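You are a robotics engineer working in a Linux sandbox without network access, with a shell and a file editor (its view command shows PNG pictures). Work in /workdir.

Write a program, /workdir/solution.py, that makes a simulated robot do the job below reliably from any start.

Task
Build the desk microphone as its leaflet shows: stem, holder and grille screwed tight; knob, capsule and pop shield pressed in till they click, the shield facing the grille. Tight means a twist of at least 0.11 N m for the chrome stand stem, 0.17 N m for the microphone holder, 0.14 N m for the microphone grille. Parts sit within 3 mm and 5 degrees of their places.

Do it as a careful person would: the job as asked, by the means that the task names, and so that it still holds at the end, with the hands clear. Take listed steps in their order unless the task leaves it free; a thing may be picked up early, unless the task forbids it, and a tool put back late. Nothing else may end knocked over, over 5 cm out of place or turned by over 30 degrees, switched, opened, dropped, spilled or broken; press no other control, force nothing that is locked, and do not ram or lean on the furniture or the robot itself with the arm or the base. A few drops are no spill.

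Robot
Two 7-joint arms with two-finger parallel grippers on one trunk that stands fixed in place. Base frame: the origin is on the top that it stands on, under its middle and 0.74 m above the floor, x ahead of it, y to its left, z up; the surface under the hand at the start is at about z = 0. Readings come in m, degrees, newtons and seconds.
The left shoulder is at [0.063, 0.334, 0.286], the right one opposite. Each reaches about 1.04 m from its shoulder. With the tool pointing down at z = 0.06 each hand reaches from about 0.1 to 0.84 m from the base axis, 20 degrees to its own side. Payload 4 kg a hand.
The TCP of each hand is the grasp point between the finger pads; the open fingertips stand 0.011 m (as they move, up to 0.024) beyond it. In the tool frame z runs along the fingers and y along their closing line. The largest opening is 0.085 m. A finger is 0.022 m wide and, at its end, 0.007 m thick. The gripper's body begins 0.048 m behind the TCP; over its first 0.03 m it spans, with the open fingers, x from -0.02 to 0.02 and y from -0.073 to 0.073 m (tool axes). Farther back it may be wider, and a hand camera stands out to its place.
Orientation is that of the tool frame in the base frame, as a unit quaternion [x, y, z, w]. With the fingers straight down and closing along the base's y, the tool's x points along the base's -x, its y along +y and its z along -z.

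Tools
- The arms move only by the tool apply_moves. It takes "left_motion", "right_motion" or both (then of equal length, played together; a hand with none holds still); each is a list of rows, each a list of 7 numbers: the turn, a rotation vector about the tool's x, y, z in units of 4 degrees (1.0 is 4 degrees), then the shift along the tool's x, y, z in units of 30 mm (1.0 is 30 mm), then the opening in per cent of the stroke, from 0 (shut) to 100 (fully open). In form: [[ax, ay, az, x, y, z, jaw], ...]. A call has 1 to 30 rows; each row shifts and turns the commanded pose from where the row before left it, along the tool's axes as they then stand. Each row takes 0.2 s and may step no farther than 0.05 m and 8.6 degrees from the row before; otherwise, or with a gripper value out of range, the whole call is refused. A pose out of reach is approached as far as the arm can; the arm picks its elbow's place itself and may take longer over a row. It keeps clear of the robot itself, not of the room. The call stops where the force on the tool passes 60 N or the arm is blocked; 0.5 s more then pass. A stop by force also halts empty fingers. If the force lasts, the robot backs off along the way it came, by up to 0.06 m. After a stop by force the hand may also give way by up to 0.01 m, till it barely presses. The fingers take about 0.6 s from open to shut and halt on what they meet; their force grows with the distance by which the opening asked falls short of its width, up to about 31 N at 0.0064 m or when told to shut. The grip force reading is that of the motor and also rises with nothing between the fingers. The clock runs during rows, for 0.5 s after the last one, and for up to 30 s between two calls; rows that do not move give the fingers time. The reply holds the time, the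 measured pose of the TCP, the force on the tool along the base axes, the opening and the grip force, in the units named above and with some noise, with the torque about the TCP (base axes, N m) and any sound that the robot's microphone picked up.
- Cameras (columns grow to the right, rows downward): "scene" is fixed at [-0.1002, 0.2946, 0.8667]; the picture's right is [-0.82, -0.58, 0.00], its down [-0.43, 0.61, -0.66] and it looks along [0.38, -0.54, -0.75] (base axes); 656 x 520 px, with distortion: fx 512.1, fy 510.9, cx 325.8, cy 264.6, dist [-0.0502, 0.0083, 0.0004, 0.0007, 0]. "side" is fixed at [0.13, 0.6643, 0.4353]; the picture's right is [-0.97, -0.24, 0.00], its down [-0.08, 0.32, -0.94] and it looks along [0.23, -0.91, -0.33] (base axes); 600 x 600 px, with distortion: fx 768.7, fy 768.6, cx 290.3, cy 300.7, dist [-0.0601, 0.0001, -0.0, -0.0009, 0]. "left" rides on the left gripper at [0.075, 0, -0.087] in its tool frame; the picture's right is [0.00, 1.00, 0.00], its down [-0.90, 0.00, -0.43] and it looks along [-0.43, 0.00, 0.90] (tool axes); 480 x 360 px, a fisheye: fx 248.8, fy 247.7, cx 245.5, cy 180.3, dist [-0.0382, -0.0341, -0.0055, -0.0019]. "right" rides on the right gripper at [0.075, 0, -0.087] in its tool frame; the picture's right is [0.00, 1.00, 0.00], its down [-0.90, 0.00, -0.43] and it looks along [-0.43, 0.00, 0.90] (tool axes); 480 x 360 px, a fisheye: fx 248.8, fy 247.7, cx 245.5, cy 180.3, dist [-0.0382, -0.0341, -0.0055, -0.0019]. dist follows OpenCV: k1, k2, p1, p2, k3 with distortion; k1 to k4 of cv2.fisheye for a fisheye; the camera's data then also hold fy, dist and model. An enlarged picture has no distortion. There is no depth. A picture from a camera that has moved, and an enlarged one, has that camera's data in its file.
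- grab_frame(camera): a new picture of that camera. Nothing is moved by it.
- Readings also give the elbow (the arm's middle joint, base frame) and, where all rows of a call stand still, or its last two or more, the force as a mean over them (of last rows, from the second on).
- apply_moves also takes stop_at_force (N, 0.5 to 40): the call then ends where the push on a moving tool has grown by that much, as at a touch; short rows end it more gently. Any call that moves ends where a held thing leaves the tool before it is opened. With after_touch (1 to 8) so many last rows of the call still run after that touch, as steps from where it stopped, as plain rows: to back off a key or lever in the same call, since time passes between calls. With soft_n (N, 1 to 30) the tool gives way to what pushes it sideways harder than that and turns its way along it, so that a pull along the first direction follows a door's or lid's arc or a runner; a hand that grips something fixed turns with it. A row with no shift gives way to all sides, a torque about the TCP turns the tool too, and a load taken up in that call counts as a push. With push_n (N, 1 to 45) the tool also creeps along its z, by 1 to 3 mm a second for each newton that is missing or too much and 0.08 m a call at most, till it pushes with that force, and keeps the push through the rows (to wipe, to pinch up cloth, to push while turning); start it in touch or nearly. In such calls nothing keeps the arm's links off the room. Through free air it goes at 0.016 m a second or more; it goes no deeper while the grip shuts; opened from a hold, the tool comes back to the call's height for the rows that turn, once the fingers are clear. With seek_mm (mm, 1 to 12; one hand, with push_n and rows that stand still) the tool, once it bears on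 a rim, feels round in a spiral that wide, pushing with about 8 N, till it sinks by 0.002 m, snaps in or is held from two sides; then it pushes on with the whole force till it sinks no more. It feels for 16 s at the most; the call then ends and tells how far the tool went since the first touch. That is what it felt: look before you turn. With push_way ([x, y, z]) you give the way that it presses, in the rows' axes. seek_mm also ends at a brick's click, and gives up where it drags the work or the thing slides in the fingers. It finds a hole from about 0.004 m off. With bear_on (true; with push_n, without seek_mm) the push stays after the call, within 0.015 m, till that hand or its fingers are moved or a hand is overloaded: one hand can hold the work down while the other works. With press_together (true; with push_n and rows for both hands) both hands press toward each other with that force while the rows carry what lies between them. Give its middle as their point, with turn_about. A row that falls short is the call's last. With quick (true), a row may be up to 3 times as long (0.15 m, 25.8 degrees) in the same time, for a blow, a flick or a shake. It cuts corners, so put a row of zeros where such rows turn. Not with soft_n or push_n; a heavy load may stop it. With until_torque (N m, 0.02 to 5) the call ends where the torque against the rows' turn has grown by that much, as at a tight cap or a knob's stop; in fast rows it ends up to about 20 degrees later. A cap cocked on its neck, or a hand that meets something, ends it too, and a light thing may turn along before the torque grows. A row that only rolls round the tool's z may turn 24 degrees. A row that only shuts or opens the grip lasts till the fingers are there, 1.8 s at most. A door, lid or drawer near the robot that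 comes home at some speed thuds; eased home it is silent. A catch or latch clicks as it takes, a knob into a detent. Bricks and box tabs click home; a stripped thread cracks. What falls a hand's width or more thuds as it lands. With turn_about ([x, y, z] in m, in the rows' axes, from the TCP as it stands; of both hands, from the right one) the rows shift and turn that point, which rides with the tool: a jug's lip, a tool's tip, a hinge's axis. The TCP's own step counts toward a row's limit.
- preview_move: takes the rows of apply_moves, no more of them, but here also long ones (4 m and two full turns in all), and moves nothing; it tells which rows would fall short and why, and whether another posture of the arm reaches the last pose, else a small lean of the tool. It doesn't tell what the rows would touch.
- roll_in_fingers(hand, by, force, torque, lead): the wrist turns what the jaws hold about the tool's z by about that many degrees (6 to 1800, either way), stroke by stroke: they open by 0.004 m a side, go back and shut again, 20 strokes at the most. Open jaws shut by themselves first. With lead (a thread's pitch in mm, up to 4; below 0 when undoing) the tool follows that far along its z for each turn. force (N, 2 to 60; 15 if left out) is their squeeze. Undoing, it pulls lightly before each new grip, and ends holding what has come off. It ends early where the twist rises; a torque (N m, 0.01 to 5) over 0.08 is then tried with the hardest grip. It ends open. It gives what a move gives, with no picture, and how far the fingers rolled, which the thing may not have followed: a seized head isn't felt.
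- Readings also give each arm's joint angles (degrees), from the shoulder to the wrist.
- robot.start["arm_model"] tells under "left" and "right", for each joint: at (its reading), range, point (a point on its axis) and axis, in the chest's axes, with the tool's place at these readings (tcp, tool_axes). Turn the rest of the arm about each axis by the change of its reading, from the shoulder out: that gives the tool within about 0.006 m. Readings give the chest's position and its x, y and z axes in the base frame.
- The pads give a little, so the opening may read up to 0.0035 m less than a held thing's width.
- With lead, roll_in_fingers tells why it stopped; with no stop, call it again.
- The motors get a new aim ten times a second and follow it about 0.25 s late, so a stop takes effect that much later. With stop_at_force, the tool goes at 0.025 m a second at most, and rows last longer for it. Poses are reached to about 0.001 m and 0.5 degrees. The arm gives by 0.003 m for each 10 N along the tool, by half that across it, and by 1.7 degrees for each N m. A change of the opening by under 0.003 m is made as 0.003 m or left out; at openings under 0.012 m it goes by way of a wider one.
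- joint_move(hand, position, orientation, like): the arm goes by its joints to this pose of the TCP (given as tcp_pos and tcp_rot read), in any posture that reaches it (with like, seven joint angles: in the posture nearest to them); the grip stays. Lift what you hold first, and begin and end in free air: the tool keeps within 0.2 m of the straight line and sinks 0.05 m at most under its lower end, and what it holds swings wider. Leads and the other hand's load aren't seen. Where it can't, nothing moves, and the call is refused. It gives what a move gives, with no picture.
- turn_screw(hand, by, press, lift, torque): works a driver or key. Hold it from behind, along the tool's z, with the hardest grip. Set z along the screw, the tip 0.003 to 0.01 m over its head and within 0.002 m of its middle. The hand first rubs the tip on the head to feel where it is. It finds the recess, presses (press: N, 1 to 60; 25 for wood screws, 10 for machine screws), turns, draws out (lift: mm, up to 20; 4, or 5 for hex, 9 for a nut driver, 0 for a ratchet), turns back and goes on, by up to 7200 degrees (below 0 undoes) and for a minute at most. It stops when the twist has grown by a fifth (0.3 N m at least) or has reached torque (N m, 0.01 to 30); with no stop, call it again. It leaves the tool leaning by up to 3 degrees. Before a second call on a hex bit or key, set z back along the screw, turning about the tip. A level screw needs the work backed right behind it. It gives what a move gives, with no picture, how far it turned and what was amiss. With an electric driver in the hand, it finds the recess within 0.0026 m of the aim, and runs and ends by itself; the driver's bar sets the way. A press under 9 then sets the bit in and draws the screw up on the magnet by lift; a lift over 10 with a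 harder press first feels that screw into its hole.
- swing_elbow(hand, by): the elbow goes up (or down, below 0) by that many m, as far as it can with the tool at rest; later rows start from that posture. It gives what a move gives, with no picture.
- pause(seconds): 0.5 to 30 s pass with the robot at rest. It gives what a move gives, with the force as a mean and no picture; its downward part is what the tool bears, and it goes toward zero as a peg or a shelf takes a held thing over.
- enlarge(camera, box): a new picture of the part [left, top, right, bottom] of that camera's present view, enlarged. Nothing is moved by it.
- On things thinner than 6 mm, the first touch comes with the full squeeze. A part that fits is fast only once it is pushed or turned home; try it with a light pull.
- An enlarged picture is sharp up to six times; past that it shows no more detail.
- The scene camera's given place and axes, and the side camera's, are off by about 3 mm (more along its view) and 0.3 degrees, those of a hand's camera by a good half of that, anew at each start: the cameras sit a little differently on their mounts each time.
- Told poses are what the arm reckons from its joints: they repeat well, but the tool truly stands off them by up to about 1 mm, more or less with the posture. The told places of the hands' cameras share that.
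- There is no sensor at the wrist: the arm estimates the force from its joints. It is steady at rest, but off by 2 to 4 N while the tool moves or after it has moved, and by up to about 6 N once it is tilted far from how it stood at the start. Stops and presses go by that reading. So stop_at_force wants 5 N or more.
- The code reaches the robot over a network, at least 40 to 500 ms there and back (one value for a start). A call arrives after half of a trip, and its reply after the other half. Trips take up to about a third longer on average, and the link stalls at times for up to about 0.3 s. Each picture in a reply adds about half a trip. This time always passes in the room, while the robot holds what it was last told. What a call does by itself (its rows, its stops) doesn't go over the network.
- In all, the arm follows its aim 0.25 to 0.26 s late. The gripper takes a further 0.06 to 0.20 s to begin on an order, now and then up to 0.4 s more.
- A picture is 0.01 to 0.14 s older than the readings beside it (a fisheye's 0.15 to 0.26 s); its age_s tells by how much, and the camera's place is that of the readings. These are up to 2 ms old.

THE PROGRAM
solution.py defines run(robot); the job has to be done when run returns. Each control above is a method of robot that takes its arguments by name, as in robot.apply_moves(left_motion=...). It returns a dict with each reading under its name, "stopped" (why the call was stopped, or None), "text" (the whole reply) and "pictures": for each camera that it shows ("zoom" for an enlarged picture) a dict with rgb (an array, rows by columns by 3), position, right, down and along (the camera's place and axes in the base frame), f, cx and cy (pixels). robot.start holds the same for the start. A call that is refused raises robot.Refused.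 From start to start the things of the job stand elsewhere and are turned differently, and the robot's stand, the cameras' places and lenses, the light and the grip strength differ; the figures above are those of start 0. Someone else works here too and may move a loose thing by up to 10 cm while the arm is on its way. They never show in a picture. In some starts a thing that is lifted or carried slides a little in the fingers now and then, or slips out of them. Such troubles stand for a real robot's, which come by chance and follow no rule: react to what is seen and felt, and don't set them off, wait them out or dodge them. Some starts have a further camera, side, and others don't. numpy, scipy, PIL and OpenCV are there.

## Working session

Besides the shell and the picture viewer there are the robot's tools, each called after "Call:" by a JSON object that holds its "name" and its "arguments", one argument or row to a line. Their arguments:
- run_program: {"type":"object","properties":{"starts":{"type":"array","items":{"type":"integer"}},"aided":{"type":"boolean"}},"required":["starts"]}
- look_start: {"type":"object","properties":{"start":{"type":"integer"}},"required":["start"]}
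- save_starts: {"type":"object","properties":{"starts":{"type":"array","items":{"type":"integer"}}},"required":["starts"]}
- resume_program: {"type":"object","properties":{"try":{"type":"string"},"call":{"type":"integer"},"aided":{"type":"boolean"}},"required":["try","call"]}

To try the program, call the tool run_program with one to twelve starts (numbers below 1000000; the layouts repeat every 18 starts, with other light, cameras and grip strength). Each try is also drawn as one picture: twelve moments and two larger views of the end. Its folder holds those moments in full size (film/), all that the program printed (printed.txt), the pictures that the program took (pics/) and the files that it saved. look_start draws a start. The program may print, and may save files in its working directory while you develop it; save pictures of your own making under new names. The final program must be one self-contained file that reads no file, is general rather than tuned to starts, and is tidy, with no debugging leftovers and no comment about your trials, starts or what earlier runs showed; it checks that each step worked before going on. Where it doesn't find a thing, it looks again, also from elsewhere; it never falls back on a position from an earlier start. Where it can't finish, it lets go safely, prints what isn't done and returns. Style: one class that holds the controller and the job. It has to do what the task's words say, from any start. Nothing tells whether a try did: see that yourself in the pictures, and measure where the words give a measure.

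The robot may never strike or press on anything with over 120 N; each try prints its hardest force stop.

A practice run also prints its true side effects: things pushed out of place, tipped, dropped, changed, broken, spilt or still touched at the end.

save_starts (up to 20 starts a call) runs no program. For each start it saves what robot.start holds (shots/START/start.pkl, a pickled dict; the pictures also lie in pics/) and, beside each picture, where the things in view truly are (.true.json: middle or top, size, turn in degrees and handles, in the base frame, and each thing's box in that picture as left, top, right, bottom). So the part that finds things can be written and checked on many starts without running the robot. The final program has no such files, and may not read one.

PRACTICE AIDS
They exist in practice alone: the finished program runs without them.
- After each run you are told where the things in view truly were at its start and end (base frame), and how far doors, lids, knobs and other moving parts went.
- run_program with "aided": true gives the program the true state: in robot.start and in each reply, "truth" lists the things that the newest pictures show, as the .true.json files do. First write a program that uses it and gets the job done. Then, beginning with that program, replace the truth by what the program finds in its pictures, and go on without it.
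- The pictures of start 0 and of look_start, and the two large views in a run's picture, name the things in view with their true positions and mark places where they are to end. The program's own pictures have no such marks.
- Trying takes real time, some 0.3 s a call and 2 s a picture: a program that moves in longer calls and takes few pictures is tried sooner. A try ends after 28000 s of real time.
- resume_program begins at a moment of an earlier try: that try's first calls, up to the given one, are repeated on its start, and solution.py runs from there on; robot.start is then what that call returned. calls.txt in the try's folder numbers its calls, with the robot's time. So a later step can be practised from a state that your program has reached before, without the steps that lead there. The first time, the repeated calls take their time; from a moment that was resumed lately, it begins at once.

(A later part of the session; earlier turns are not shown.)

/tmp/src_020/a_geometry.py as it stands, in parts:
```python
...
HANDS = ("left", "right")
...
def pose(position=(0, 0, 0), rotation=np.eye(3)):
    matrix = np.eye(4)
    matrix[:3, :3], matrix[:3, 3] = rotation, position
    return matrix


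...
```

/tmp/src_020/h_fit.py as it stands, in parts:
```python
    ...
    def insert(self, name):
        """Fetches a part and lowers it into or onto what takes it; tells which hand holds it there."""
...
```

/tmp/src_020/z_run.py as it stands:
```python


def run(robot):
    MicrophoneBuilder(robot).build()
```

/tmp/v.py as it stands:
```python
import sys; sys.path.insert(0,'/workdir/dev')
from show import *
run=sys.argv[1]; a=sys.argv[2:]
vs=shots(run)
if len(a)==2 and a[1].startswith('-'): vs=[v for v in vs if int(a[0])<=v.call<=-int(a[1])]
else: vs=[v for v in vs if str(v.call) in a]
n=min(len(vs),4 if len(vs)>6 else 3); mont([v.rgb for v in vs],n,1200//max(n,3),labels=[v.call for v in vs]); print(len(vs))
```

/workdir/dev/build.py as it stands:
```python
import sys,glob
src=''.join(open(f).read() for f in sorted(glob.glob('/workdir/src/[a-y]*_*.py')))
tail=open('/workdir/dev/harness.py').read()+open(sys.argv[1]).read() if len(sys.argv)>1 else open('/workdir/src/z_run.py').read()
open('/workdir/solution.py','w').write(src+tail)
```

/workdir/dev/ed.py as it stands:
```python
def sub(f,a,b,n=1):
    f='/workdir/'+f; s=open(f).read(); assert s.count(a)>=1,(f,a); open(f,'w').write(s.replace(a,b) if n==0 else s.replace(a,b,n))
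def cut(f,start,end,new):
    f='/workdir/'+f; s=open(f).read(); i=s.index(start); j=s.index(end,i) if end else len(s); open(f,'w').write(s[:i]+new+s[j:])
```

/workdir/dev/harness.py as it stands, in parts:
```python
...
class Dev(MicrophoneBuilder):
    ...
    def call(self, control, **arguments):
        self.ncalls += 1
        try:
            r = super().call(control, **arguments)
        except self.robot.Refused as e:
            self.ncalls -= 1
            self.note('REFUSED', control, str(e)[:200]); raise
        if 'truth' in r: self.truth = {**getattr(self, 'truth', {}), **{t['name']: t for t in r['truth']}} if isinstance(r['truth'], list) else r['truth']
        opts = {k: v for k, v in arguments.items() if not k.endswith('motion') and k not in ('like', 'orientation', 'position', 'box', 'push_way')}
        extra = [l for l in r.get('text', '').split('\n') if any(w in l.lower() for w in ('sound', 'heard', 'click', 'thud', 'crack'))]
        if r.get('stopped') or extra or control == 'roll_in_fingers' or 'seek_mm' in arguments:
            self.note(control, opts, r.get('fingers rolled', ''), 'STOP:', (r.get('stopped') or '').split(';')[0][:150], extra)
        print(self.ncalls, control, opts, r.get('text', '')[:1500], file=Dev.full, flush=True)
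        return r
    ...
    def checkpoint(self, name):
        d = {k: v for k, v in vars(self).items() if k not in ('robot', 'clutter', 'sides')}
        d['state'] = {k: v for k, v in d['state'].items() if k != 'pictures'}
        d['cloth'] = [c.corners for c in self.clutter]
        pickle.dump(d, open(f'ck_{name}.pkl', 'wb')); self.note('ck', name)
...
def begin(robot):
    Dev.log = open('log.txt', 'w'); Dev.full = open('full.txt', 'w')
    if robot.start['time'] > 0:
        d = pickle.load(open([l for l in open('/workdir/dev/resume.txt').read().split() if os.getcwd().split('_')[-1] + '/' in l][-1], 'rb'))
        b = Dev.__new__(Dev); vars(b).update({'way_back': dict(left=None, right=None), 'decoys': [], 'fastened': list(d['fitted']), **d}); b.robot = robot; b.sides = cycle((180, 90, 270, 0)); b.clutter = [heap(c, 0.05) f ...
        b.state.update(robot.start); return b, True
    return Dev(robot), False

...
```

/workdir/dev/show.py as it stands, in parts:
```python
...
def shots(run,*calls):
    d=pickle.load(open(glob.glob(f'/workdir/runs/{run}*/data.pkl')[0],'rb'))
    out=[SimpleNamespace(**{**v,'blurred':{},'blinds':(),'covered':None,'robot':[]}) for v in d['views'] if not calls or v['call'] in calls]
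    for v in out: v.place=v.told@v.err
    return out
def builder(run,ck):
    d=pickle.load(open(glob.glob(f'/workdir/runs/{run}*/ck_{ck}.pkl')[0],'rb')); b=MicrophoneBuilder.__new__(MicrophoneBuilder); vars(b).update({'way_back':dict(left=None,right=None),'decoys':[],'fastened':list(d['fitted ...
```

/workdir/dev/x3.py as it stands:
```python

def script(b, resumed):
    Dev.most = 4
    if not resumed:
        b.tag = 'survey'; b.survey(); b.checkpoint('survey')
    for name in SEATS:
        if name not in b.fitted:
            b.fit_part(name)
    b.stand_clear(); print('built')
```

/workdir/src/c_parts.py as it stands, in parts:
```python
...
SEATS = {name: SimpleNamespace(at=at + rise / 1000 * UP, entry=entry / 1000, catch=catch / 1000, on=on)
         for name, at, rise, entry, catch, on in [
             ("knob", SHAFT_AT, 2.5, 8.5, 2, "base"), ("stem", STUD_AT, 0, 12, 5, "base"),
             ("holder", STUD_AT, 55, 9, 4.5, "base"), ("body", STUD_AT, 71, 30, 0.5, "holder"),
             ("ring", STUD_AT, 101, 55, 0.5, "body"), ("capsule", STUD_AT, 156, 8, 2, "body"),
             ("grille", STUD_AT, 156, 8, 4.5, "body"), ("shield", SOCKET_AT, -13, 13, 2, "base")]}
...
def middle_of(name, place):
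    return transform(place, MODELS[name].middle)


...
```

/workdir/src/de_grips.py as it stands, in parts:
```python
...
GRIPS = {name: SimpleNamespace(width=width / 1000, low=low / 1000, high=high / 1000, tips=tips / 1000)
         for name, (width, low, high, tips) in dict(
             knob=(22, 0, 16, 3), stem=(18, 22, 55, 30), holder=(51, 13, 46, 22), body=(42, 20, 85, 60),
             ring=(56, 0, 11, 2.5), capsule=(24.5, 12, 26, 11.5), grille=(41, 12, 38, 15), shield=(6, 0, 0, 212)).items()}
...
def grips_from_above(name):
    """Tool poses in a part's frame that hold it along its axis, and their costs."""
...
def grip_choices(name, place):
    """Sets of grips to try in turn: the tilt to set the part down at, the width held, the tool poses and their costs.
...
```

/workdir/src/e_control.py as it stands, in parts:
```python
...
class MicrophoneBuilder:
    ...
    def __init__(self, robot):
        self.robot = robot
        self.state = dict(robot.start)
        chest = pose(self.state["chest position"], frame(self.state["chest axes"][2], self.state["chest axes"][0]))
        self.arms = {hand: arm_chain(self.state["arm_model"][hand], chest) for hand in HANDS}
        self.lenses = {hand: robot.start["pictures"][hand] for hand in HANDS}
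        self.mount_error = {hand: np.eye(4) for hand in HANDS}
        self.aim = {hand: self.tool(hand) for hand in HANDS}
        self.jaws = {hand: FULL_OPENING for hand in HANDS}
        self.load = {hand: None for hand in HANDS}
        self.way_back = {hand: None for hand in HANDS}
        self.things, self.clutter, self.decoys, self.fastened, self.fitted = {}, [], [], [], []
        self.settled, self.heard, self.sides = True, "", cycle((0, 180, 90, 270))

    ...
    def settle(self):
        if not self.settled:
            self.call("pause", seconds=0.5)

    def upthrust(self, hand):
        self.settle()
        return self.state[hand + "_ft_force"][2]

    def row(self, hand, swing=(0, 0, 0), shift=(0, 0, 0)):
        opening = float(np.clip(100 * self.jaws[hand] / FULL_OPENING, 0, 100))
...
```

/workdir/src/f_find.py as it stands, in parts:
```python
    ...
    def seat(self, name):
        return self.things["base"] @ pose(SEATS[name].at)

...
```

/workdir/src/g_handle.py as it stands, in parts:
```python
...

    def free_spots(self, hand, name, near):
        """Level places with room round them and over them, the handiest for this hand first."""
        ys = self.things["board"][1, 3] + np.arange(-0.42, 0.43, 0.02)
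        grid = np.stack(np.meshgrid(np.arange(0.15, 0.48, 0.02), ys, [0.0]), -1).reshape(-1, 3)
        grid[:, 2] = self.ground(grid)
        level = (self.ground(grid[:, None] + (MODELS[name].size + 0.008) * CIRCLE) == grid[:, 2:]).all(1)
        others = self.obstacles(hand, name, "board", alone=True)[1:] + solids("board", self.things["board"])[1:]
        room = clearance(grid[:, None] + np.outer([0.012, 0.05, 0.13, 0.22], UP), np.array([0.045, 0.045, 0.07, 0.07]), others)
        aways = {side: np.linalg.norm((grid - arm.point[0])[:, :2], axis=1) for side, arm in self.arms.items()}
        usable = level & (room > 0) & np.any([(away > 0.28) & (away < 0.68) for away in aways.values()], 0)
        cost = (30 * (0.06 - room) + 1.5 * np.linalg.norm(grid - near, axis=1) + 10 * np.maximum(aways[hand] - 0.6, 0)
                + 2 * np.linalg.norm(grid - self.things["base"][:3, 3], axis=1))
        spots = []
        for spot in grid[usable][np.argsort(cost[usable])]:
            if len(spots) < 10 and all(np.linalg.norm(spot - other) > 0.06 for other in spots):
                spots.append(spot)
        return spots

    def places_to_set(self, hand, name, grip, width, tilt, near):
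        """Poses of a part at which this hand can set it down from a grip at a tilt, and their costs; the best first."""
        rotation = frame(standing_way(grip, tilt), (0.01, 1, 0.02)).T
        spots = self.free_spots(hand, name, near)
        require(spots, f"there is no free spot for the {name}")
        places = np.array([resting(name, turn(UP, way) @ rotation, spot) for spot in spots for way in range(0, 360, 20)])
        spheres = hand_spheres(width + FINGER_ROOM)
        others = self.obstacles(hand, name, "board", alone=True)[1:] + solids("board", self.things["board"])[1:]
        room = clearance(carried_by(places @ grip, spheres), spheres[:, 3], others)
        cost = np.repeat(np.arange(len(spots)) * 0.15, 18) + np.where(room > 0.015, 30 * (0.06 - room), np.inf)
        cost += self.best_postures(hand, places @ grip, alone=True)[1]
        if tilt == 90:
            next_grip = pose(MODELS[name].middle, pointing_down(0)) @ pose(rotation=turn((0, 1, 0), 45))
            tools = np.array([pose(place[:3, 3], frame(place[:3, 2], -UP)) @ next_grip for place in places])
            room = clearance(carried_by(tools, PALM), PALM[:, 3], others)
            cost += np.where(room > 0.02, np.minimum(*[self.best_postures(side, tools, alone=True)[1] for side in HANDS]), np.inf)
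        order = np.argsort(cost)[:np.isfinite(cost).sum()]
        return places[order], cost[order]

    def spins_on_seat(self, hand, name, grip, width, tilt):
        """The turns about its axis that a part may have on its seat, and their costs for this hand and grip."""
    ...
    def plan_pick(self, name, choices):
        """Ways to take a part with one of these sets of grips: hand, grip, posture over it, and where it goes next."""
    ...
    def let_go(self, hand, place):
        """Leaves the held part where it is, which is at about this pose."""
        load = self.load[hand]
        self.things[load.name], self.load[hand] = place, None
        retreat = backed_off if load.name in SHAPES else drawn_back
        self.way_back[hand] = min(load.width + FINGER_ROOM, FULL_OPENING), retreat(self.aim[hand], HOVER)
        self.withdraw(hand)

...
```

```bash
cd /workdir; python3 - <<'E'
import sys; sys.path.insert(0,'/workdir/dev')
from ed import *
f='src/g_handle.py'
sub(f,'''    def free_spots(self, hand, name, near):
        """Level places with room round them and over them, the handiest for this hand first."""
''','''    def fitters(self, name):
        """The hands that can hold a part from above on its seat."""
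        grip, width = grips_from_above(name)[0][0], GRIPS[name].width
        return [hand for hand in HANDS if np.isfinite(self.spins_on_seat(hand, name, grip, width, None)[1].min())]

    def free_spots(self, hand, name, near, takers):
        """Level places with room round them and over them that one of the takers reaches; the handiest first."""
''')
sub(f,'''        usable = level & (room > 0) & np.any([(away > 0.28) & (away < 0.68) for away in aways.values()], 0)
        cost = (30 * (0.06 - room) + 1.5 * np.linalg.norm(grid - near, axis=1) + 10 * np.maximum(aways[hand] - 0.6, 0)
                + 2 * np.linalg.norm(grid - self.things["base"][:3, 3], axis=1))
''','''        usable = level & (room > 0) & np.any([(aways[side] > 0.28) & (aways[side] < 0.68) for side in takers], 0)
        cost = (30 * (0.06 - room) + 1.5 * np.linalg.norm(grid - near, axis=1) + 2 * np.linalg.norm(grid - self.things["base"][:3, 3], axis=1)
                + 10 * np.maximum(np.abs(aways[hand] - 0.44) - 0.16, 0))
        for earlier in [spot for other, spot in self.used_spots if other == name][:-1]:
            cost += np.linalg.norm((grid - earlier)[:, :2], axis=1) < 0.08
''')
sub(f,'''spots = self.free_spots(hand, name, near)
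''','''spots = self.free_spots(hand, name, near, (self.fitters(name) if tilt == 0 else None) or HANDS)
''')
sub(f,'''        self.settle()
        self.let_go(hand, places[chosen])
''','''        self.settle()
        self.used_spots.append((name, middle_of(name, places[chosen])))
        self.let_go(hand, places[chosen])
''')
sub('src/e_control.py','''self.things, self.clutter, self.decoys, self.fastened, self.fitted = {}, [], [], [], []''','''self.things, self.clutter, self.decoys, self.used_spots, self.fastened, self.fitted = {}, [], [], [], [], []''')
sub('dev/harness.py',"'decoys': [],","'decoys': [], 'used_spots': [],")
sub('dev/show.py',"'decoys':[],","'decoys':[],'used_spots':[],")
E
cat > /tmp/b1.py <<'E'
import sys,time; sys.path.insert(0,'/workdir/dev')
from show import *
b=builder('023_start10','trouble432'); b.load=dict(left=None,right=None)
print({n:b.fitters(n) for n in SEATS})
for spot in [(0.31,-0.55,0),(0.333,-0.787,0),(0.266,-0.48,0)]:
    b.things['knob']=pose(spot); t=time.time()
    p=next(b.plan_pick('knob',grip_choices('knob',b.things['knob'])))
    pl,c=b.places_to_set(p.hand,'knob',p.grip,p.width,p.tilt,np.array(spot))
    print(p.hand,p.tilt,pl[:3,:3,3],c[:3],time.time()-t)
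E
python3 /tmp/b1.py
```

```text
{'knob': ['left'], 'stem': ['left', 'right'], 'holder': ['left', 'right'], 'body': ['left', 'right'], 'ring': ['left', 'right'], 'capsule': ['left', 'right'], 'grille': ['left', 'right'], 'shield': ['left', 'right']}
right 0 [[0.35  0.09  0.012]
 [0.35  0.09  0.012]
 [0.35  0.09  0.012]] [0.386 0.386 0.386] 3.1750142574310303
right 0 [[0.35  0.09  0.012]
 [0.35  0.09  0.012]
 [0.35  0.09  0.012]] [0.386 0.386 0.386] 2.943340539932251
right 0 [[0.35  0.09  0.012]
 [0.35  0.09  0.012]
 [0.35  0.09  0.012]] [0.637 0.676 0.678] 4.442172527313232
```

```bash
cd /workdir; python3 - <<'E'
import sys; sys.path.insert(0,'/workdir/dev')
from ed import *
sub('dev/harness.py',"        self.ncalls += 1\n","        self.ncalls += 1\n        if self.ncalls > 1400: self.checkpoint('long'); raise KeyError('too many calls')\n")
E
python3 dev/build.py dev/x3.py; python3 -c "import ast;ast.parse(open('/workdir/solution.py').read())"
```

```text
(no output)
```

Call:
{"name": "run_program", "arguments": {
  "starts": [9,10,12,13,14,15,16,17]
}}

```text
start 9: the program ran to its end; ended at 1543 s after 783 calls; force stops 0; side effects: none; picture: runs/024_start9/film.png
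truly, at the start (base frame, m): teal microphone body middle [0.138, -0.221, 0.021], turned 90.0 degrees; orange channel ring middle [0.356, 0.087, 0.018], turned 72.0 degrees; chrome stand stem middle [0.189, 0.026, 0.016], turned 151.0 degrees; microphone holder middle [0.209, 0.099, 0.035], turned 12.0 degrees; gold capsule middle [0.159, -0.334, 0.014], turned -46.0 degrees; microphone grille middle [0.379, -0.51, 0.021], turned 156.0 degrees; orange gain knob middle [0.216, -0.369, 0.021], turned 129.0 degrees; pop shield middle [0.377, -0.382, 0.129], turned -90.0 degrees; microphone leaflet middle [0.572, -0.16, 0.133], turned -91.0 degrees; microphone base middle [0.335, -0.15, 0.028], turned -90.0 degrees; microphone board middle [0.32, -0.15, 0.013], turned -90.0 degrees
truly, at the end (base frame, m): teal microphone body middle [0.336, -0.15, 0.15], turned 148.0 degrees; orange channel ring middle [0.335, -0.15, 0.139], turned 43.0 degrees; chrome stand stem middle [0.335, -0.15, 0.064], turned -74.0 degrees; microphone holder middle [0.335, -0.15, 0.11], turned 12.0 degrees; gold capsule middle [0.336, -0.15, 0.202], turned -37.0 degrees; microphone grille middle [0.336, -0.15, 0.214], turned -172.0 degrees; orange gain knob middle [0.295, -0.202, 0.043], turned 73.0 degrees; pop shield middle [0.273, -0.15, 0.135], turned -90.0 degrees
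Trouble with the capsule: no camera can get near the capsule.
built

start 10: the program ran to its end; ended at 2245 s after 949 calls; force stops 0; side effects: none; picture: runs/024_start10/film.png
truly, at the start (base frame, m): teal microphone body middle [0.256, -0.014, 0.059], turned -11.0 degrees; orange channel ring middle [0.076, -0.217, 0.006], turned -175.0 degrees; chrome stand stem middle [0.421, -0.264, 0.01], turned 171.0 degrees; microphone holder middle [0.126, 0.076, 0.023], turned -115.0 degrees; gold capsule middle [0.178, -0.428, 0.026], turned 53.0 degrees; microphone grille middle [0.171, -0.329, 0.033], turned 58.0 degrees; orange gain knob middle [0.266, -0.48, 0.009], turned 97.0 degrees; pop shield middle [0.327, -0.382, 0.129], turned -90.0 degrees; microphone leaflet middle [0.53, -0.168, 0.133], turned -91.0 degrees; microphone base middle [0.285, -0.15, 0.028], turned -90.0 degrees; microphone board middle [0.27, -0.15, 0.013], turned -90.0 degrees
truly, at the end (base frame, m): teal microphone body middle [0.285, -0.149, 0.15], turned 153.0 degrees; orange channel ring middle [0.285, -0.15, 0.139], turned -140.0 degrees; chrome stand stem middle [0.285, -0.15, 0.064], turned 45.0 degrees; microphone holder middle [0.285, -0.15, 0.11], turned 61.0 degrees; gold capsule middle [0.285, -0.149, 0.202], turned -97.0 degrees; microphone grille middle [0.285, -0.149, 0.214], turned -116.0 degrees; orange gain knob middle [0.245, -0.202, 0.043], turned -102.0 degrees; pop shield middle [0.223, -0.15, 0.135], turned -90.0 degrees
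built

start 12: the program ran to its end; ended at 2573 s after 1201 calls; force stops 0; side effects: none; picture: runs/024_start12/film.png
truly, at the start (base frame, m): teal microphone body middle [0.199, 0.219, 0.059], turned 24.0 degrees; orange channel ring middle [0.253, 0.416, 0.006], turned -159.0 degrees; chrome stand stem middle [0.104, -0.072, 0.01], turned -143.0 degrees; microphone holder middle [0.127, 0.135, 0.023], turned -58.0 degrees; gold capsule middle [0.365, -0.115, 0.026], turned -79.0 degrees; microphone grille middle [0.22, -0.232, 0.033], turned -87.0 degrees; orange gain knob middle [0.287, -0.263, 0.009], turned -178.0 degrees; pop shield middle [0.328, -0.179, 0.129], turned -89.0 degrees; microphone leaflet middle [0.54, 0.049, 0.133], turned -93.0 degrees; microphone base middle [0.285, 0.05, 0.028], turned -90.0 degrees; microphone board middle [0.27, 0.05, 0.013], turned -90.0 degrees
truly, at the end (base frame, m): teal microphone body middle [0.286, 0.05, 0.15], turned -11.0 degrees; orange channel ring middle [0.285, 0.05, 0.139], turned 121.0 degrees; chrome stand stem middle [0.285, 0.05, 0.064], turned -170.0 degrees; microphone holder middle [0.285, 0.05, 0.11], turned 150.0 degrees; gold capsule middle [0.286, 0.05, 0.202], turned 99.0 degrees; microphone grille middle [0.286, 0.05, 0.214], turned -82.0 degrees; orange gain knob middle [0.245, -0.002, 0.043], turned -104.0 degrees; pop shield middle [0.223, 0.05, 0.135], turned -91.0 degrees; blue shorts middle [0.426, 0.528, 0.034], its own corners (two of the hem, then the upper outer ends) [[0.435, 0.577, 0.001], [0.316, 0.57, 0.001], [0.304, 0.463, 0.004], [0.453, 0.437, 0.003]], the middle of its top edge [0.348, 0.508, 0.001], 18% lying open
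Trouble with the grille: a part slipped out of the fingers.
Trouble with the grille: a part slipped out of the fingers.
Trouble with the grille: a part slipped out of the fingers.
Trouble with the grille: the grille is no longer where it was.
built

start 13: the program ran to its end; ended at 1780 s after 891 calls; force stops 0; side effects: none; picture: runs/024_start13/film.png
truly, at the start (base frame, m): teal microphone body middle [0.392, 0.177, 0.059], turned -56.0 degrees; orange channel ring middle [0.308, 0.19, 0.018], turned -139.0 degrees; chrome stand stem middle [0.463, 0.107, 0.01], turned -8.0 degrees; microphone holder middle [0.223, 0.201, 0.035], turned -109.0 degrees; gold capsule middle [0.274, -0.213, 0.026], turned 127.0 degrees; microphone grille middle [0.524, -0.357, 0.021], turned 140.0 degrees; orange gain knob middle [0.366, -0.348, 0.021], turned 24.0 degrees; pop shield middle [0.377, -0.282, 0.129], turned -90.0 degrees; microphone base middle [0.335, -0.05, 0.028], turned -90.0 degrees; microphone leaflet middle [0.603, -0.054, 0.133], turned -89.0 degrees; microphone board middle [0.32, -0.05, 0.013], turned -90.0 degrees
truly, at the end (base frame, m): teal microphone body middle [0.335, -0.05, 0.15], turned 22.0 degrees; orange channel ring middle [0.335, -0.05, 0.139], turned -170.0 degrees; chrome stand stem middle [0.335, -0.05, 0.064], turned 16.0 degrees; microphone holder middle [0.335, -0.05, 0.11], turned 143.0 degrees; gold capsule middle [0.335, -0.05, 0.202], turned 49.0 degrees; microphone grille middle [0.335, -0.05, 0.214], turned -160.0 degrees; orange gain knob middle [0.295, -0.102, 0.043], turned 133.0 degrees; pop shield middle [0.273, -0.05, 0.135], turned -91.0 degrees
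Trouble with the stem: a part slipped out of the fingers.
Trouble with the stem: a part slipped out of the fingers.
built

start 14: the program ran to its end; ended at 1611 s after 781 calls; force stops 0; side effects: none; picture: runs/024_start14/film.png
truly, at the start (base frame, m): teal microphone body middle [0.314, 0.261, 0.059], turned 41.0 degrees; orange channel ring middle [0.167, 0.287, 0.016], turned 170.0 degrees; chrome stand stem middle [0.1, 0.185, 0.01], turned -16.0 degrees; microphone holder middle [0.11, -0.02, 0.023], turned 15.0 degrees; gold capsule middle [0.183, -0.228, 0.026], turned 65.0 degrees; microphone grille middle [0.352, -0.14, 0.033], turned 171.0 degrees; orange gain knob middle [0.25, -0.21, 0.021], turned 141.0 degrees; pop shield middle [0.327, -0.232, 0.129], turned -90.0 degrees; microphone leaflet middle [0.526, 0.01, 0.133], turned -95.0 degrees; microphone base middle [0.285, 0.0, 0.028], turned -90.0 degrees; microphone board middle [0.27, 0.0, 0.013], turned -90.0 degrees; blue shorts middle [0.426, 0.478, 0.034], its own corners (two of the hem, then the upper outer ends) [[0.435, 0.527, 0.001], [0.316, 0.52, 0.001], [0.304, 0.413, 0.004], [0.453, 0.387, 0.003]], the middle of its top edge [0.348, 0.458, 0.001], 18% lying open
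truly, at the end (base frame, m): teal microphone body middle [0.286, 0.001, 0.15], turned -32.0 degrees; orange channel ring middle [0.286, 0.0, 0.139], turned 89.0 degrees; chrome stand stem middle [0.285, 0.0, 0.064], turned -180.0 degrees; microphone holder middle [0.285, 0.0, 0.11], turned -166.0 degrees; gold capsule middle [0.286, 0.001, 0.202], turned -135.0 degrees; microphone grille middle [0.286, 0.001, 0.214], turned 37.0 degrees; orange gain knob middle [0.245, -0.052, 0.043], turned -54.0 degrees; pop shield middle [0.223, 0.0, 0.135], turned -91.0 degrees
Trouble with the grille: the pads did not close on the grille.
built

start 15: the program ran to its end; ended at 1559 s after 754 calls; force stops 0; side effects: none; picture: runs/024_start15/film.png
truly, at the start (base frame, m): teal microphone body middle [0.49, 0.244, 0.021], turned -77.0 degrees; orange channel ring middle [0.316, 0.291, 0.018], turned -10.0 degrees; chrome stand stem middle [0.159, 0.066, 0.01], turned -78.0 degrees; microphone holder middle [0.182, 0.136, 0.023], turned 53.0 degrees; gold capsule middle [0.177, -0.148, 0.014], turned -116.0 degrees; microphone grille middle [0.269, -0.177, 0.033], turned -162.0 degrees; orange gain knob middle [0.293, -0.276, 0.021], turned 93.0 degrees; pop shield middle [0.377, -0.232, 0.129], turned -90.0 degrees; microphone leaflet middle [0.597, -0.002, 0.133], turned -89.0 degrees; microphone base middle [0.335, 0.0, 0.028], turned -90.0 degrees; microphone board middle [0.32, 0.0, 0.013], turned -90.0 degrees; blue shorts middle [0.476, 0.478, 0.034], its own corners (two of the hem, then the upper outer ends) [[0.485, 0.527, 0.001], [0.366, 0.52, 0.001], [0.354, 0.413, 0.004], [0.503, 0.387, 0.003]], the middle of its top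 edge [0.398, 0.458, 0.001], 18% lying open
truly, at the end (base frame, m): teal microphone body middle [0.335, 0.0, 0.15], turned -147.0 degrees; orange channel ring middle [0.335, -0.001, 0.139], turned 17.0 degrees; chrome stand stem middle [0.335, 0.0, 0.064], turned -8.0 degrees; microphone holder middle [0.335, 0.0, 0.11], turned -116.0 degrees; gold capsule middle [0.335, 0.0, 0.202], turned 136.0 degrees; microphone grille middle [0.335, 0.0, 0.214], turned 115.0 degrees; orange gain knob middle [0.294, -0.052, 0.043], turned 122.0 degrees; pop shield middle [0.273, 0.0, 0.135], turned -90.0 degrees
Trouble with the grille: a part slipped out of the fingers.
built

start 16: the program ran to its end; ended at 1754 s after 854 calls; force stops 0; side effects: none; picture: runs/024_start16/film.png
truly, at the start (base frame, m): teal microphone body middle [0.488, 0.339, 0.021], turned 96.0 degrees; orange channel ring middle [0.149, 0.235, 0.006], turned 118.0 degrees; chrome stand stem middle [0.177, -0.109, 0.01], turned 45.0 degrees; microphone holder middle [0.353, 0.293, 0.035], turned -52.0 degrees; gold capsule middle [0.467, -0.162, 0.012], turned -89.0 degrees; microphone grille middle [0.168, -0.198, 0.021], turned -42.0 degrees; orange gain knob middle [0.259, -0.287, 0.021], turned 58.0 degrees; pop shield middle [0.377, -0.232, 0.129], turned -90.0 degrees; microphone leaflet middle [0.615, 0.025, 0.133], turned -92.0 degrees; microphone base middle [0.335, 0.0, 0.028], turned -90.0 degrees; microphone board middle [0.32, 0.0, 0.013], turned -90.0 degrees
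truly, at the end (base frame, m): teal microphone body middle [0.335, 0.001, 0.15], turned 139.0 degrees; orange channel ring middle [0.335, 0.0, 0.139], turned 114.0 degrees; chrome stand stem middle [0.335, 0.0, 0.064], turned -161.0 degrees; microphone holder middle [0.335, 0.0, 0.11], turned 53.0 degrees; gold capsule middle [0.335, 0.001, 0.202], turned -172.0 degrees; microphone grille middle [0.335, 0.001, 0.214], turned -43.0 degrees; orange gain knob middle [0.295, -0.052, 0.043], turned 133.0 degrees; pop shield middle [0.273, 0.0, 0.135], turned -91.0 degrees
built

start 17: the program ran to its end; ended at 1910 s after 921 calls; force stops 0; side effects: none; picture: runs/024_start17/film.png
truly, at the start (base frame, m): teal microphone body middle [0.313, 0.24, 0.059], turned -175.0 degrees; orange channel ring middle [0.225, 0.208, 0.018], turned 39.0 degrees; chrome stand stem middle [0.46, 0.135, 0.01], turned 40.0 degrees; microphone holder middle [0.364, 0.325, 0.035], turned 170.0 degrees; gold capsule middle [0.427, -0.159, 0.026], turned -166.0 degrees; microphone grille middle [0.274, -0.142, 0.033], turned 119.0 degrees; orange gain knob middle [0.291, -0.273, 0.009], turned -97.0 degrees; pop shield middle [0.377, -0.182, 0.129], turned -90.0 degrees; microphone leaflet middle [0.585, 0.05, 0.133], turned -90.0 degrees; microphone base middle [0.335, 0.05, 0.028], turned -90.0 degrees; microphone board middle [0.32, 0.05, 0.013], turned -90.0 degrees; blue shorts middle [0.476, 0.528, 0.034], its own corners (two of the hem, then the upper outer ends) [[0.485, 0.577, 0.001], [0.366, 0.57, 0.001], [0.354, 0.463, 0.004], [0.503, 0.437, 0.003]], the middle of its top edge [0.398, 0.508, 0.001], 18% lying open
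truly, at the end (base frame, m): teal microphone body middle [0.335, 0.051, 0.15], turned -109.0 degrees; orange channel ring middle [0.335, 0.051, 0.139], turned 23.0 degrees; chrome stand stem middle [0.335, 0.051, 0.064], turned -26.0 degrees; microphone holder middle [0.335, 0.051, 0.11], turned 164.0 degrees; gold capsule middle [0.335, 0.051, 0.202], turned 120.0 degrees; microphone grille middle [0.335, 0.051, 0.214], turned -126.0 degrees; orange gain knob middle [0.295, -0.001, 0.043], turned -146.0 degrees; pop shield middle [0.273, 0.051, 0.135], turned -90.0 degrees
Trouble with the knob: the pads did not close on the knob.
built
```

```bash
cd /workdir; for s in 12 13; do echo "== $s"; grep -n -B7 -A6 "FAILED" runs/024_start$s/log.txt | cut -c1-215 | grep -v "^--$" | sed 's/found {.*/found/' ; done
```

```text
== 12
89-[532 1171s] bore 18 [0.19 0.81 0.68] [0.46 1.32 0.78] [-1.8, -2.3, 17.4]
90-[533 1173s] apply_moves {'push_n': 24}  STOP:  ['heard: snap']
91-[533 1173s] bore 24 [0.46 1.32 0.78] [ 0.62  1.29 -0.91] [-3.2, -3.5, 23.2]
92-[549 1197s] on seat capsule seen 0.57 [ 0.19 -0.24  0.72] tilt 0.8 yaw -0.0
93-[549 1197s] ck capsule
94-[561 1214s] examine grille True seen 0.55 [ 221.15 -231.73   33.42] tilt 89.2 
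95-[565 1228s] take grille right 0 slant 46 w 41/53
96:   FAILED: a part slipped out of the fingers
97-[580 1249s] ck trouble580
98-[584 1253s] look_round None
99-[610 1299s] found
100-[623 1324s] on seat grille seen 0.28
101-[632 1338s] examine grille True seen 0.62 [ 206.78 -233.83   33.93] tilt 88.4 
102-[641 1368s] take grille right 0 slant 45 w 41/53
103:   FAILED: a part slipped out of the fingers
104-[656 1389s] ck trouble656
105-[660 1393s] look_round None
106-[690 1431s] found
107-[703 1482s] on seat grille seen 0.22
108-[713 1499s] examine grille True seen 0.59 [ 197.74 -240.64   33.46] tilt 89.0 
109-[721 1528s] take grille right 0 slant 46 w 41/53
110:   FAILED: a part slipped out of the fingers
111-[730 1541s] ck trouble730
112-[734 1546s] look_round None
113-[765 1581s] found
114-[778 1606s] on seat grille seen 0.25
115-[790 1625s] examine grille True seen 0.61 [ 212.83 -244.44   38.19] tilt 180.0 
116-[799 1658s] take grille right 90 slant 45 w 41/53
119-[836 1714s] apply_moves {'stop_at_force': 5}  STOP: stopped in row 2 (right hand): the force on the tool changed by as much as was asked []
120-[849 1737s] examine grille True seen 0.57 [ 353.19 -353.65   21.17] tilt 89.5 
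121-[851 1753s] take grille right 0 slant 44 w 41/53
122-[862 1768s] load grille seen 0.74 foot [-17.66  -0.03  29.63] axis [40.74 -0.  ] moved 0.64 mm 0.2 deg w 41.2
123-[871 1784s] load grille seen 0.69 foot [-17.72  -0.01  29.83] axis [40.8 -0. ] moved 0.21 mm 0.1 deg w 40.9
124-[893 1820s] examine grille True seen 0.63 [ 430.58 -291.13   25.94] tilt 0.0 
125-[895 1827s] take grille right None slant 0 w 41/53
126:   FAILED: the grille is no longer where it was
127-[897 1828s] ck trouble897
128-[897 1828s] look_round None
129-[927 1862s] found
130-[940 1916s] on seat grille seen 0.23
131-[951 1939s] examine grille True seen 0.62 [ 518.21 -264.69   25.81] tilt 0.0 
132-[953 1946s] take grille right None slant 0 w 41/53
== 13
19-[170 319s] examine stem True seen 0.75 [462.89 106.11   9.65] tilt 90.8 
20-[172 334s] take stem right 90 slant 1 w 18/30
21-[183 347s] load stem seen 0.37 foot [-33.34  -0.06  22.64] axis [57.3   0.01] moved 1.23 mm 0.2 deg w 18.5
22-[191 363s] load stem seen 0.39 foot [-33.42   0.24  22.87] axis [57.3  -0.21] moved 0.38 mm 0.2 deg w 18.5
23-[207 389s] examine stem True seen 0.64 [ 370.41 -451.19    9.45] tilt 90.9 
24-[209 400s] take stem right 0 slant 46 w 18/30
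25-[226 418s] load stem seen 0.55 foot [-16.    -0.14  40.65] axis [40.2  -0.19] moved 0.72 mm 0.7 deg w 18.9
26:   FAILED: a part slipped out of the fingers
27-[231 428s] ck trouble231
28-[235 432s] look_round None
29-[264 493s] found
30-[278 540s] on seat stem seen 0.09
31-[290 560s] examine stem True seen 0.50 [ 482.65 -801.45    9.72] tilt 90.9 
32-[297 580s] take stem right 0 slant 31 w 18/30
33-[308 592s] load stem seen 0.37 foot [-23.12  -0.03  35.42] axis [49.55 -0.05] moved 0.44 mm 0.2 deg w 18.9
34-[320 616s] load stem seen 0.63 foot [-22.49  -0.09  35.25] axis [49.45  0.03] moved 0.66 mm 0.2 deg w 18.5
35-[347 656s] examine stem True seen 0.41 [ 409.15 -452.39   31.92] tilt 0.0 
36-[349 664s] take stem right None slant 0 w 18/30
37:   FAILED: a part slipped out of the fingers
38-[364 681s] ck trouble364
39-[368 685s] look_round None
40-[398 719s] found
41-[411 754s] on seat stem seen 0.11
42-[426 787s] examine stem True seen 0.53 [ 410.88 -453.84   31.79] tilt 0.0 
43-[428 795s] take stem right None slant 0 w 18/30
```

```bash
cd /workdir; cat /tmp/tr.sh; bash /tmp/tr.sh 024_start12 right 565 584 j; bash /tmp/tr.sh 024_start12 right 650 657; bash /tmp/tr.sh 024_start12 right 724 731; grep -A0 "^580 " runs/024_start12/full.txt | cut -c1-400
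```

```text
#!/bin/bash
# usage: tr.sh RUN hand lo hi
python3 - "$@" <<'PY'
import sys,re,glob
run,hand,lo,hi=sys.argv[1],sys.argv[2],int(sys.argv[3]),int(sys.argv[4])
t=open(glob.glob(f'/workdir/runs/{run}*/full.txt')[0]).read()
for blk in re.split(r'\n(?=\d+ [a-z_]+ \{)',t):
    n=int(blk.split()[0])
    if lo<=n<=hi:
        g=lambda k:(re.search(hand+'_'+k+r': (.*)',blk) or [0,''])[1]
        ex=[l[:90] for l in blk.split('\n') if l.startswith(('stopped','heard'))]
        print(n,blk.split()[1][:5],g('tcp_pos'),g('ft_force'),g('gripper_width'),g('grasp_force'),g('joint angles') if len(sys.argv)>5 else '',*ex)
PY
565 apply [0.23, -0.2529, 0.1117] [2.3, -0.7, -1.3] 0.0533 0.0 [4.2, 39.0, -0.6, 117.4, -12.2, 69.3, 13.9]
566 pause [0.2297, -0.2528, 0.1113] [2.2, -0.5, -1.8] 0.0533 0.1 [4.2, 38.8, -0.6, 117.6, -12.2, 69.0, 13.8]
567 enlar     
568 apply [0.2297, -0.2528, 0.1113] [2.2, -0.6, -1.8] 0.0533 0.1 [4.2, 38.8, -0.6, 117.6, -12.2, 69.0, 13.8]
569 apply [0.2291, -0.234, 0.0439] [2.0, -1.2, 0.1] 0.0533 0.0 [6.0, 48.8, -1.9, 117.5, -14.5, 58.9, 14.4]
570 pause [0.2288, -0.2341, 0.0441] [2.0, -1.2, 0.2] 0.0533 0.1 [6.0, 48.7, -1.9, 117.5, -14.5, 58.9, 14.4]
571 apply [0.2288, -0.2341, 0.0441] [1.9, -1.2, 0.1] 0.0533 0.1 [6.0, 48.7, -1.9, 117.5, -14.5, 58.9, 14.4]
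572 pause [0.2288, -0.2341, 0.0441] [2.0, -1.3, 0.2] 0.0533 0.1 [6.0, 48.7, -1.9, 117.5, -14.5, 58.9, 14.4]
573 apply [0.23, -0.234, 0.044] [1.9, -0.4, -0.4] 0.0533 0.0 [6.0, 48.8, -1.9, 117.3, -14.5, 59.1, 14.3]
574 pause [0.2299, -0.2339, 0.044] [2.2, -0.4, -0.4] 0.0533 0.1 [6.0, 48.7, -1.9, 117.3, -14.5, 59.1, 14.3]
575 apply [0.2299, -0.2339, 0.044] [2.2, -0.4, -0.4] 0.0533 0.1 [6.0, 48.7, -1.9, 117.3, -14.5, 59.1, 14.3]
576 pause [0.2299, -0.2339, 0.044] [2.1, -0.4, -0.4] 0.0533 0.2 [6.0, 48.7, -1.9, 117.3, -14.5, 59.1, 14.3]
577 enlar     
578 apply [0.2298, -0.2338, 0.044] [1.9, 0.0, -0.2] 0.0419 38.6 [6.0, 48.7, -1.9, 117.4, -14.5, 59.0, 14.3]
579 pause [0.2298, -0.2338, 0.044] [1.9, -0.1, -0.2] 0.0419 38.9 [6.0, 48.7, -1.9, 117.4, -14.5, 59.0, 14.3]
581 pause [0.2306, -0.2522, 0.1119] [0.8, 1.1, -0.5] 0.0 31.4 [4.0, 38.6, -0.9, 117.5, -12.1, 69.0, 13.5]
582 enlar     
583 apply [0.2306, -0.2523, 0.1119] [0.7, 1.1, -0.5] 0.0 31.5 [4.0, 38.6, -0.9, 117.5, -12.1, 69.0, 13.5]
584 apply [0.2323, -0.2707, 0.1798] [1.4, 0.3, -1.6] 0.0 31.5 [1.8, 29.6, -0.1, 115.1, -9.8, 80.5, 13.1]
650 pause [0.2166, -0.2356, 0.0446] [-0.5, -0.6, -1.0] 0.0527 0.2 
651 apply [0.2156, -0.2366, 0.0446] [0.4, -0.2, -0.7] 0.0527 0.0 
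652 pause [0.2157, -0.2365, 0.0446] [0.4, -0.1, -0.7] 0.0527 0.1 
653 enlar     
654 apply [0.2159, -0.2365, 0.0446] [0.4, -0.2, -0.3] 0.0412 39.2 
655 pause [0.2159, -0.2365, 0.0446] [0.3, -0.2, -0.3] 0.0412 38.9 
657 pause [0.2137, -0.2549, 0.1121] [2.9, 0.1, -0.3] 0.0 31.2 
724 apply [0.2042, -0.2603, 0.109] [0.0, -0.5, -1.2] 0.0533 0.1 
725 apply [0.2069, -0.2422, 0.0412] [0.7, 1.0, 0.8] 0.0527 0.1 
726 pause [0.2069, -0.2422, 0.0411] [0.7, 1.0, 0.8] 0.0527 0.1 
727 enlar     
728 apply [0.207, -0.2422, 0.0412] [0.7, 0.9, 0.9] 0.0412 38.7 
729 pause [0.207, -0.2422, 0.0412] [0.7, 1.0, 1.0] 0.0412 38.8 
731 pause [0.2049, -0.2606, 0.1086] [1.1, 0.0, -0.7] 0.0 31.6 
```

```bash
cd /workdir; python3 - <<'E'
import sys; sys.path.insert(0,'/workdir/dev')
from show import *
vs=shots('024_start12'); print([v.call for v in vs if 555<=v.call<=585 or 632<=v.call<=660 or 713<=v.call<=735 or 780<=v.call<=812])
E
```

```text
[555, 560, 561, 567, 577, 582, 632, 643, 653, 658, 713, 723, 727, 732, 783, 784, 789, 790, 801, 811]
```

```bash
cd /workdir; python3 /tmp/v.py 024_start12 567 577 582 643 653 658 723 727 732; sed -n '/^579 /,/^582 /p' runs/024_start12/full.txt | cut -c1-300 | grep -v "^left\|chest\|elbow" | head -30; grep -n "580\|656\|730" runs/024_start12/calls.txt | cut -c1-300
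```

```text
9
579 pause {'seconds': 0.5} time: 1246.8
right_tcp_pos: [0.2298, -0.2338, 0.044]
right_tcp_rot: [0.917, 0.075, -0.376, -0.11]
right_ft_force: [1.9, -0.1, -0.2]
right_mean force: [1.93, -0.09, -0.28]
right_moment: [0.02, 0.19, 0.05]
right_gripper_width: 0.0419
right_grasp_force: 38.9
right_joint angles: [6.0, 48.7, -1.9, 117.4, -14.5, 59.0, 14.3]
581 pause {'seconds': 0.5} time: 1249.9
right_tcp_pos: [0.2306, -0.2522, 0.1119]
right_tcp_rot: [0.918, 0.076, -0.374, -0.11]
right_ft_force: [0.8, 1.1, -0.5]
right_mean force: [0.74, 1.16, -0.53]
right_moment: [-0.45, 0.22, -0.09]
right_gripper_width: 0.0
right_grasp_force: 31.4
right_joint angles: [4.0, 38.6, -0.9, 117.5, -12.1, 69.0, 13.5]
582 enlarge {'camera': 'right'} 1.35 times; it has an f, cx and cy of its own
580:580 1248.6 s apply_moves
656:656 1388.8 s apply_moves
730:730 1540.9 s apply_moves
760:760 1580.0 s joint_move
798:798 1656.5 s joint_move
```

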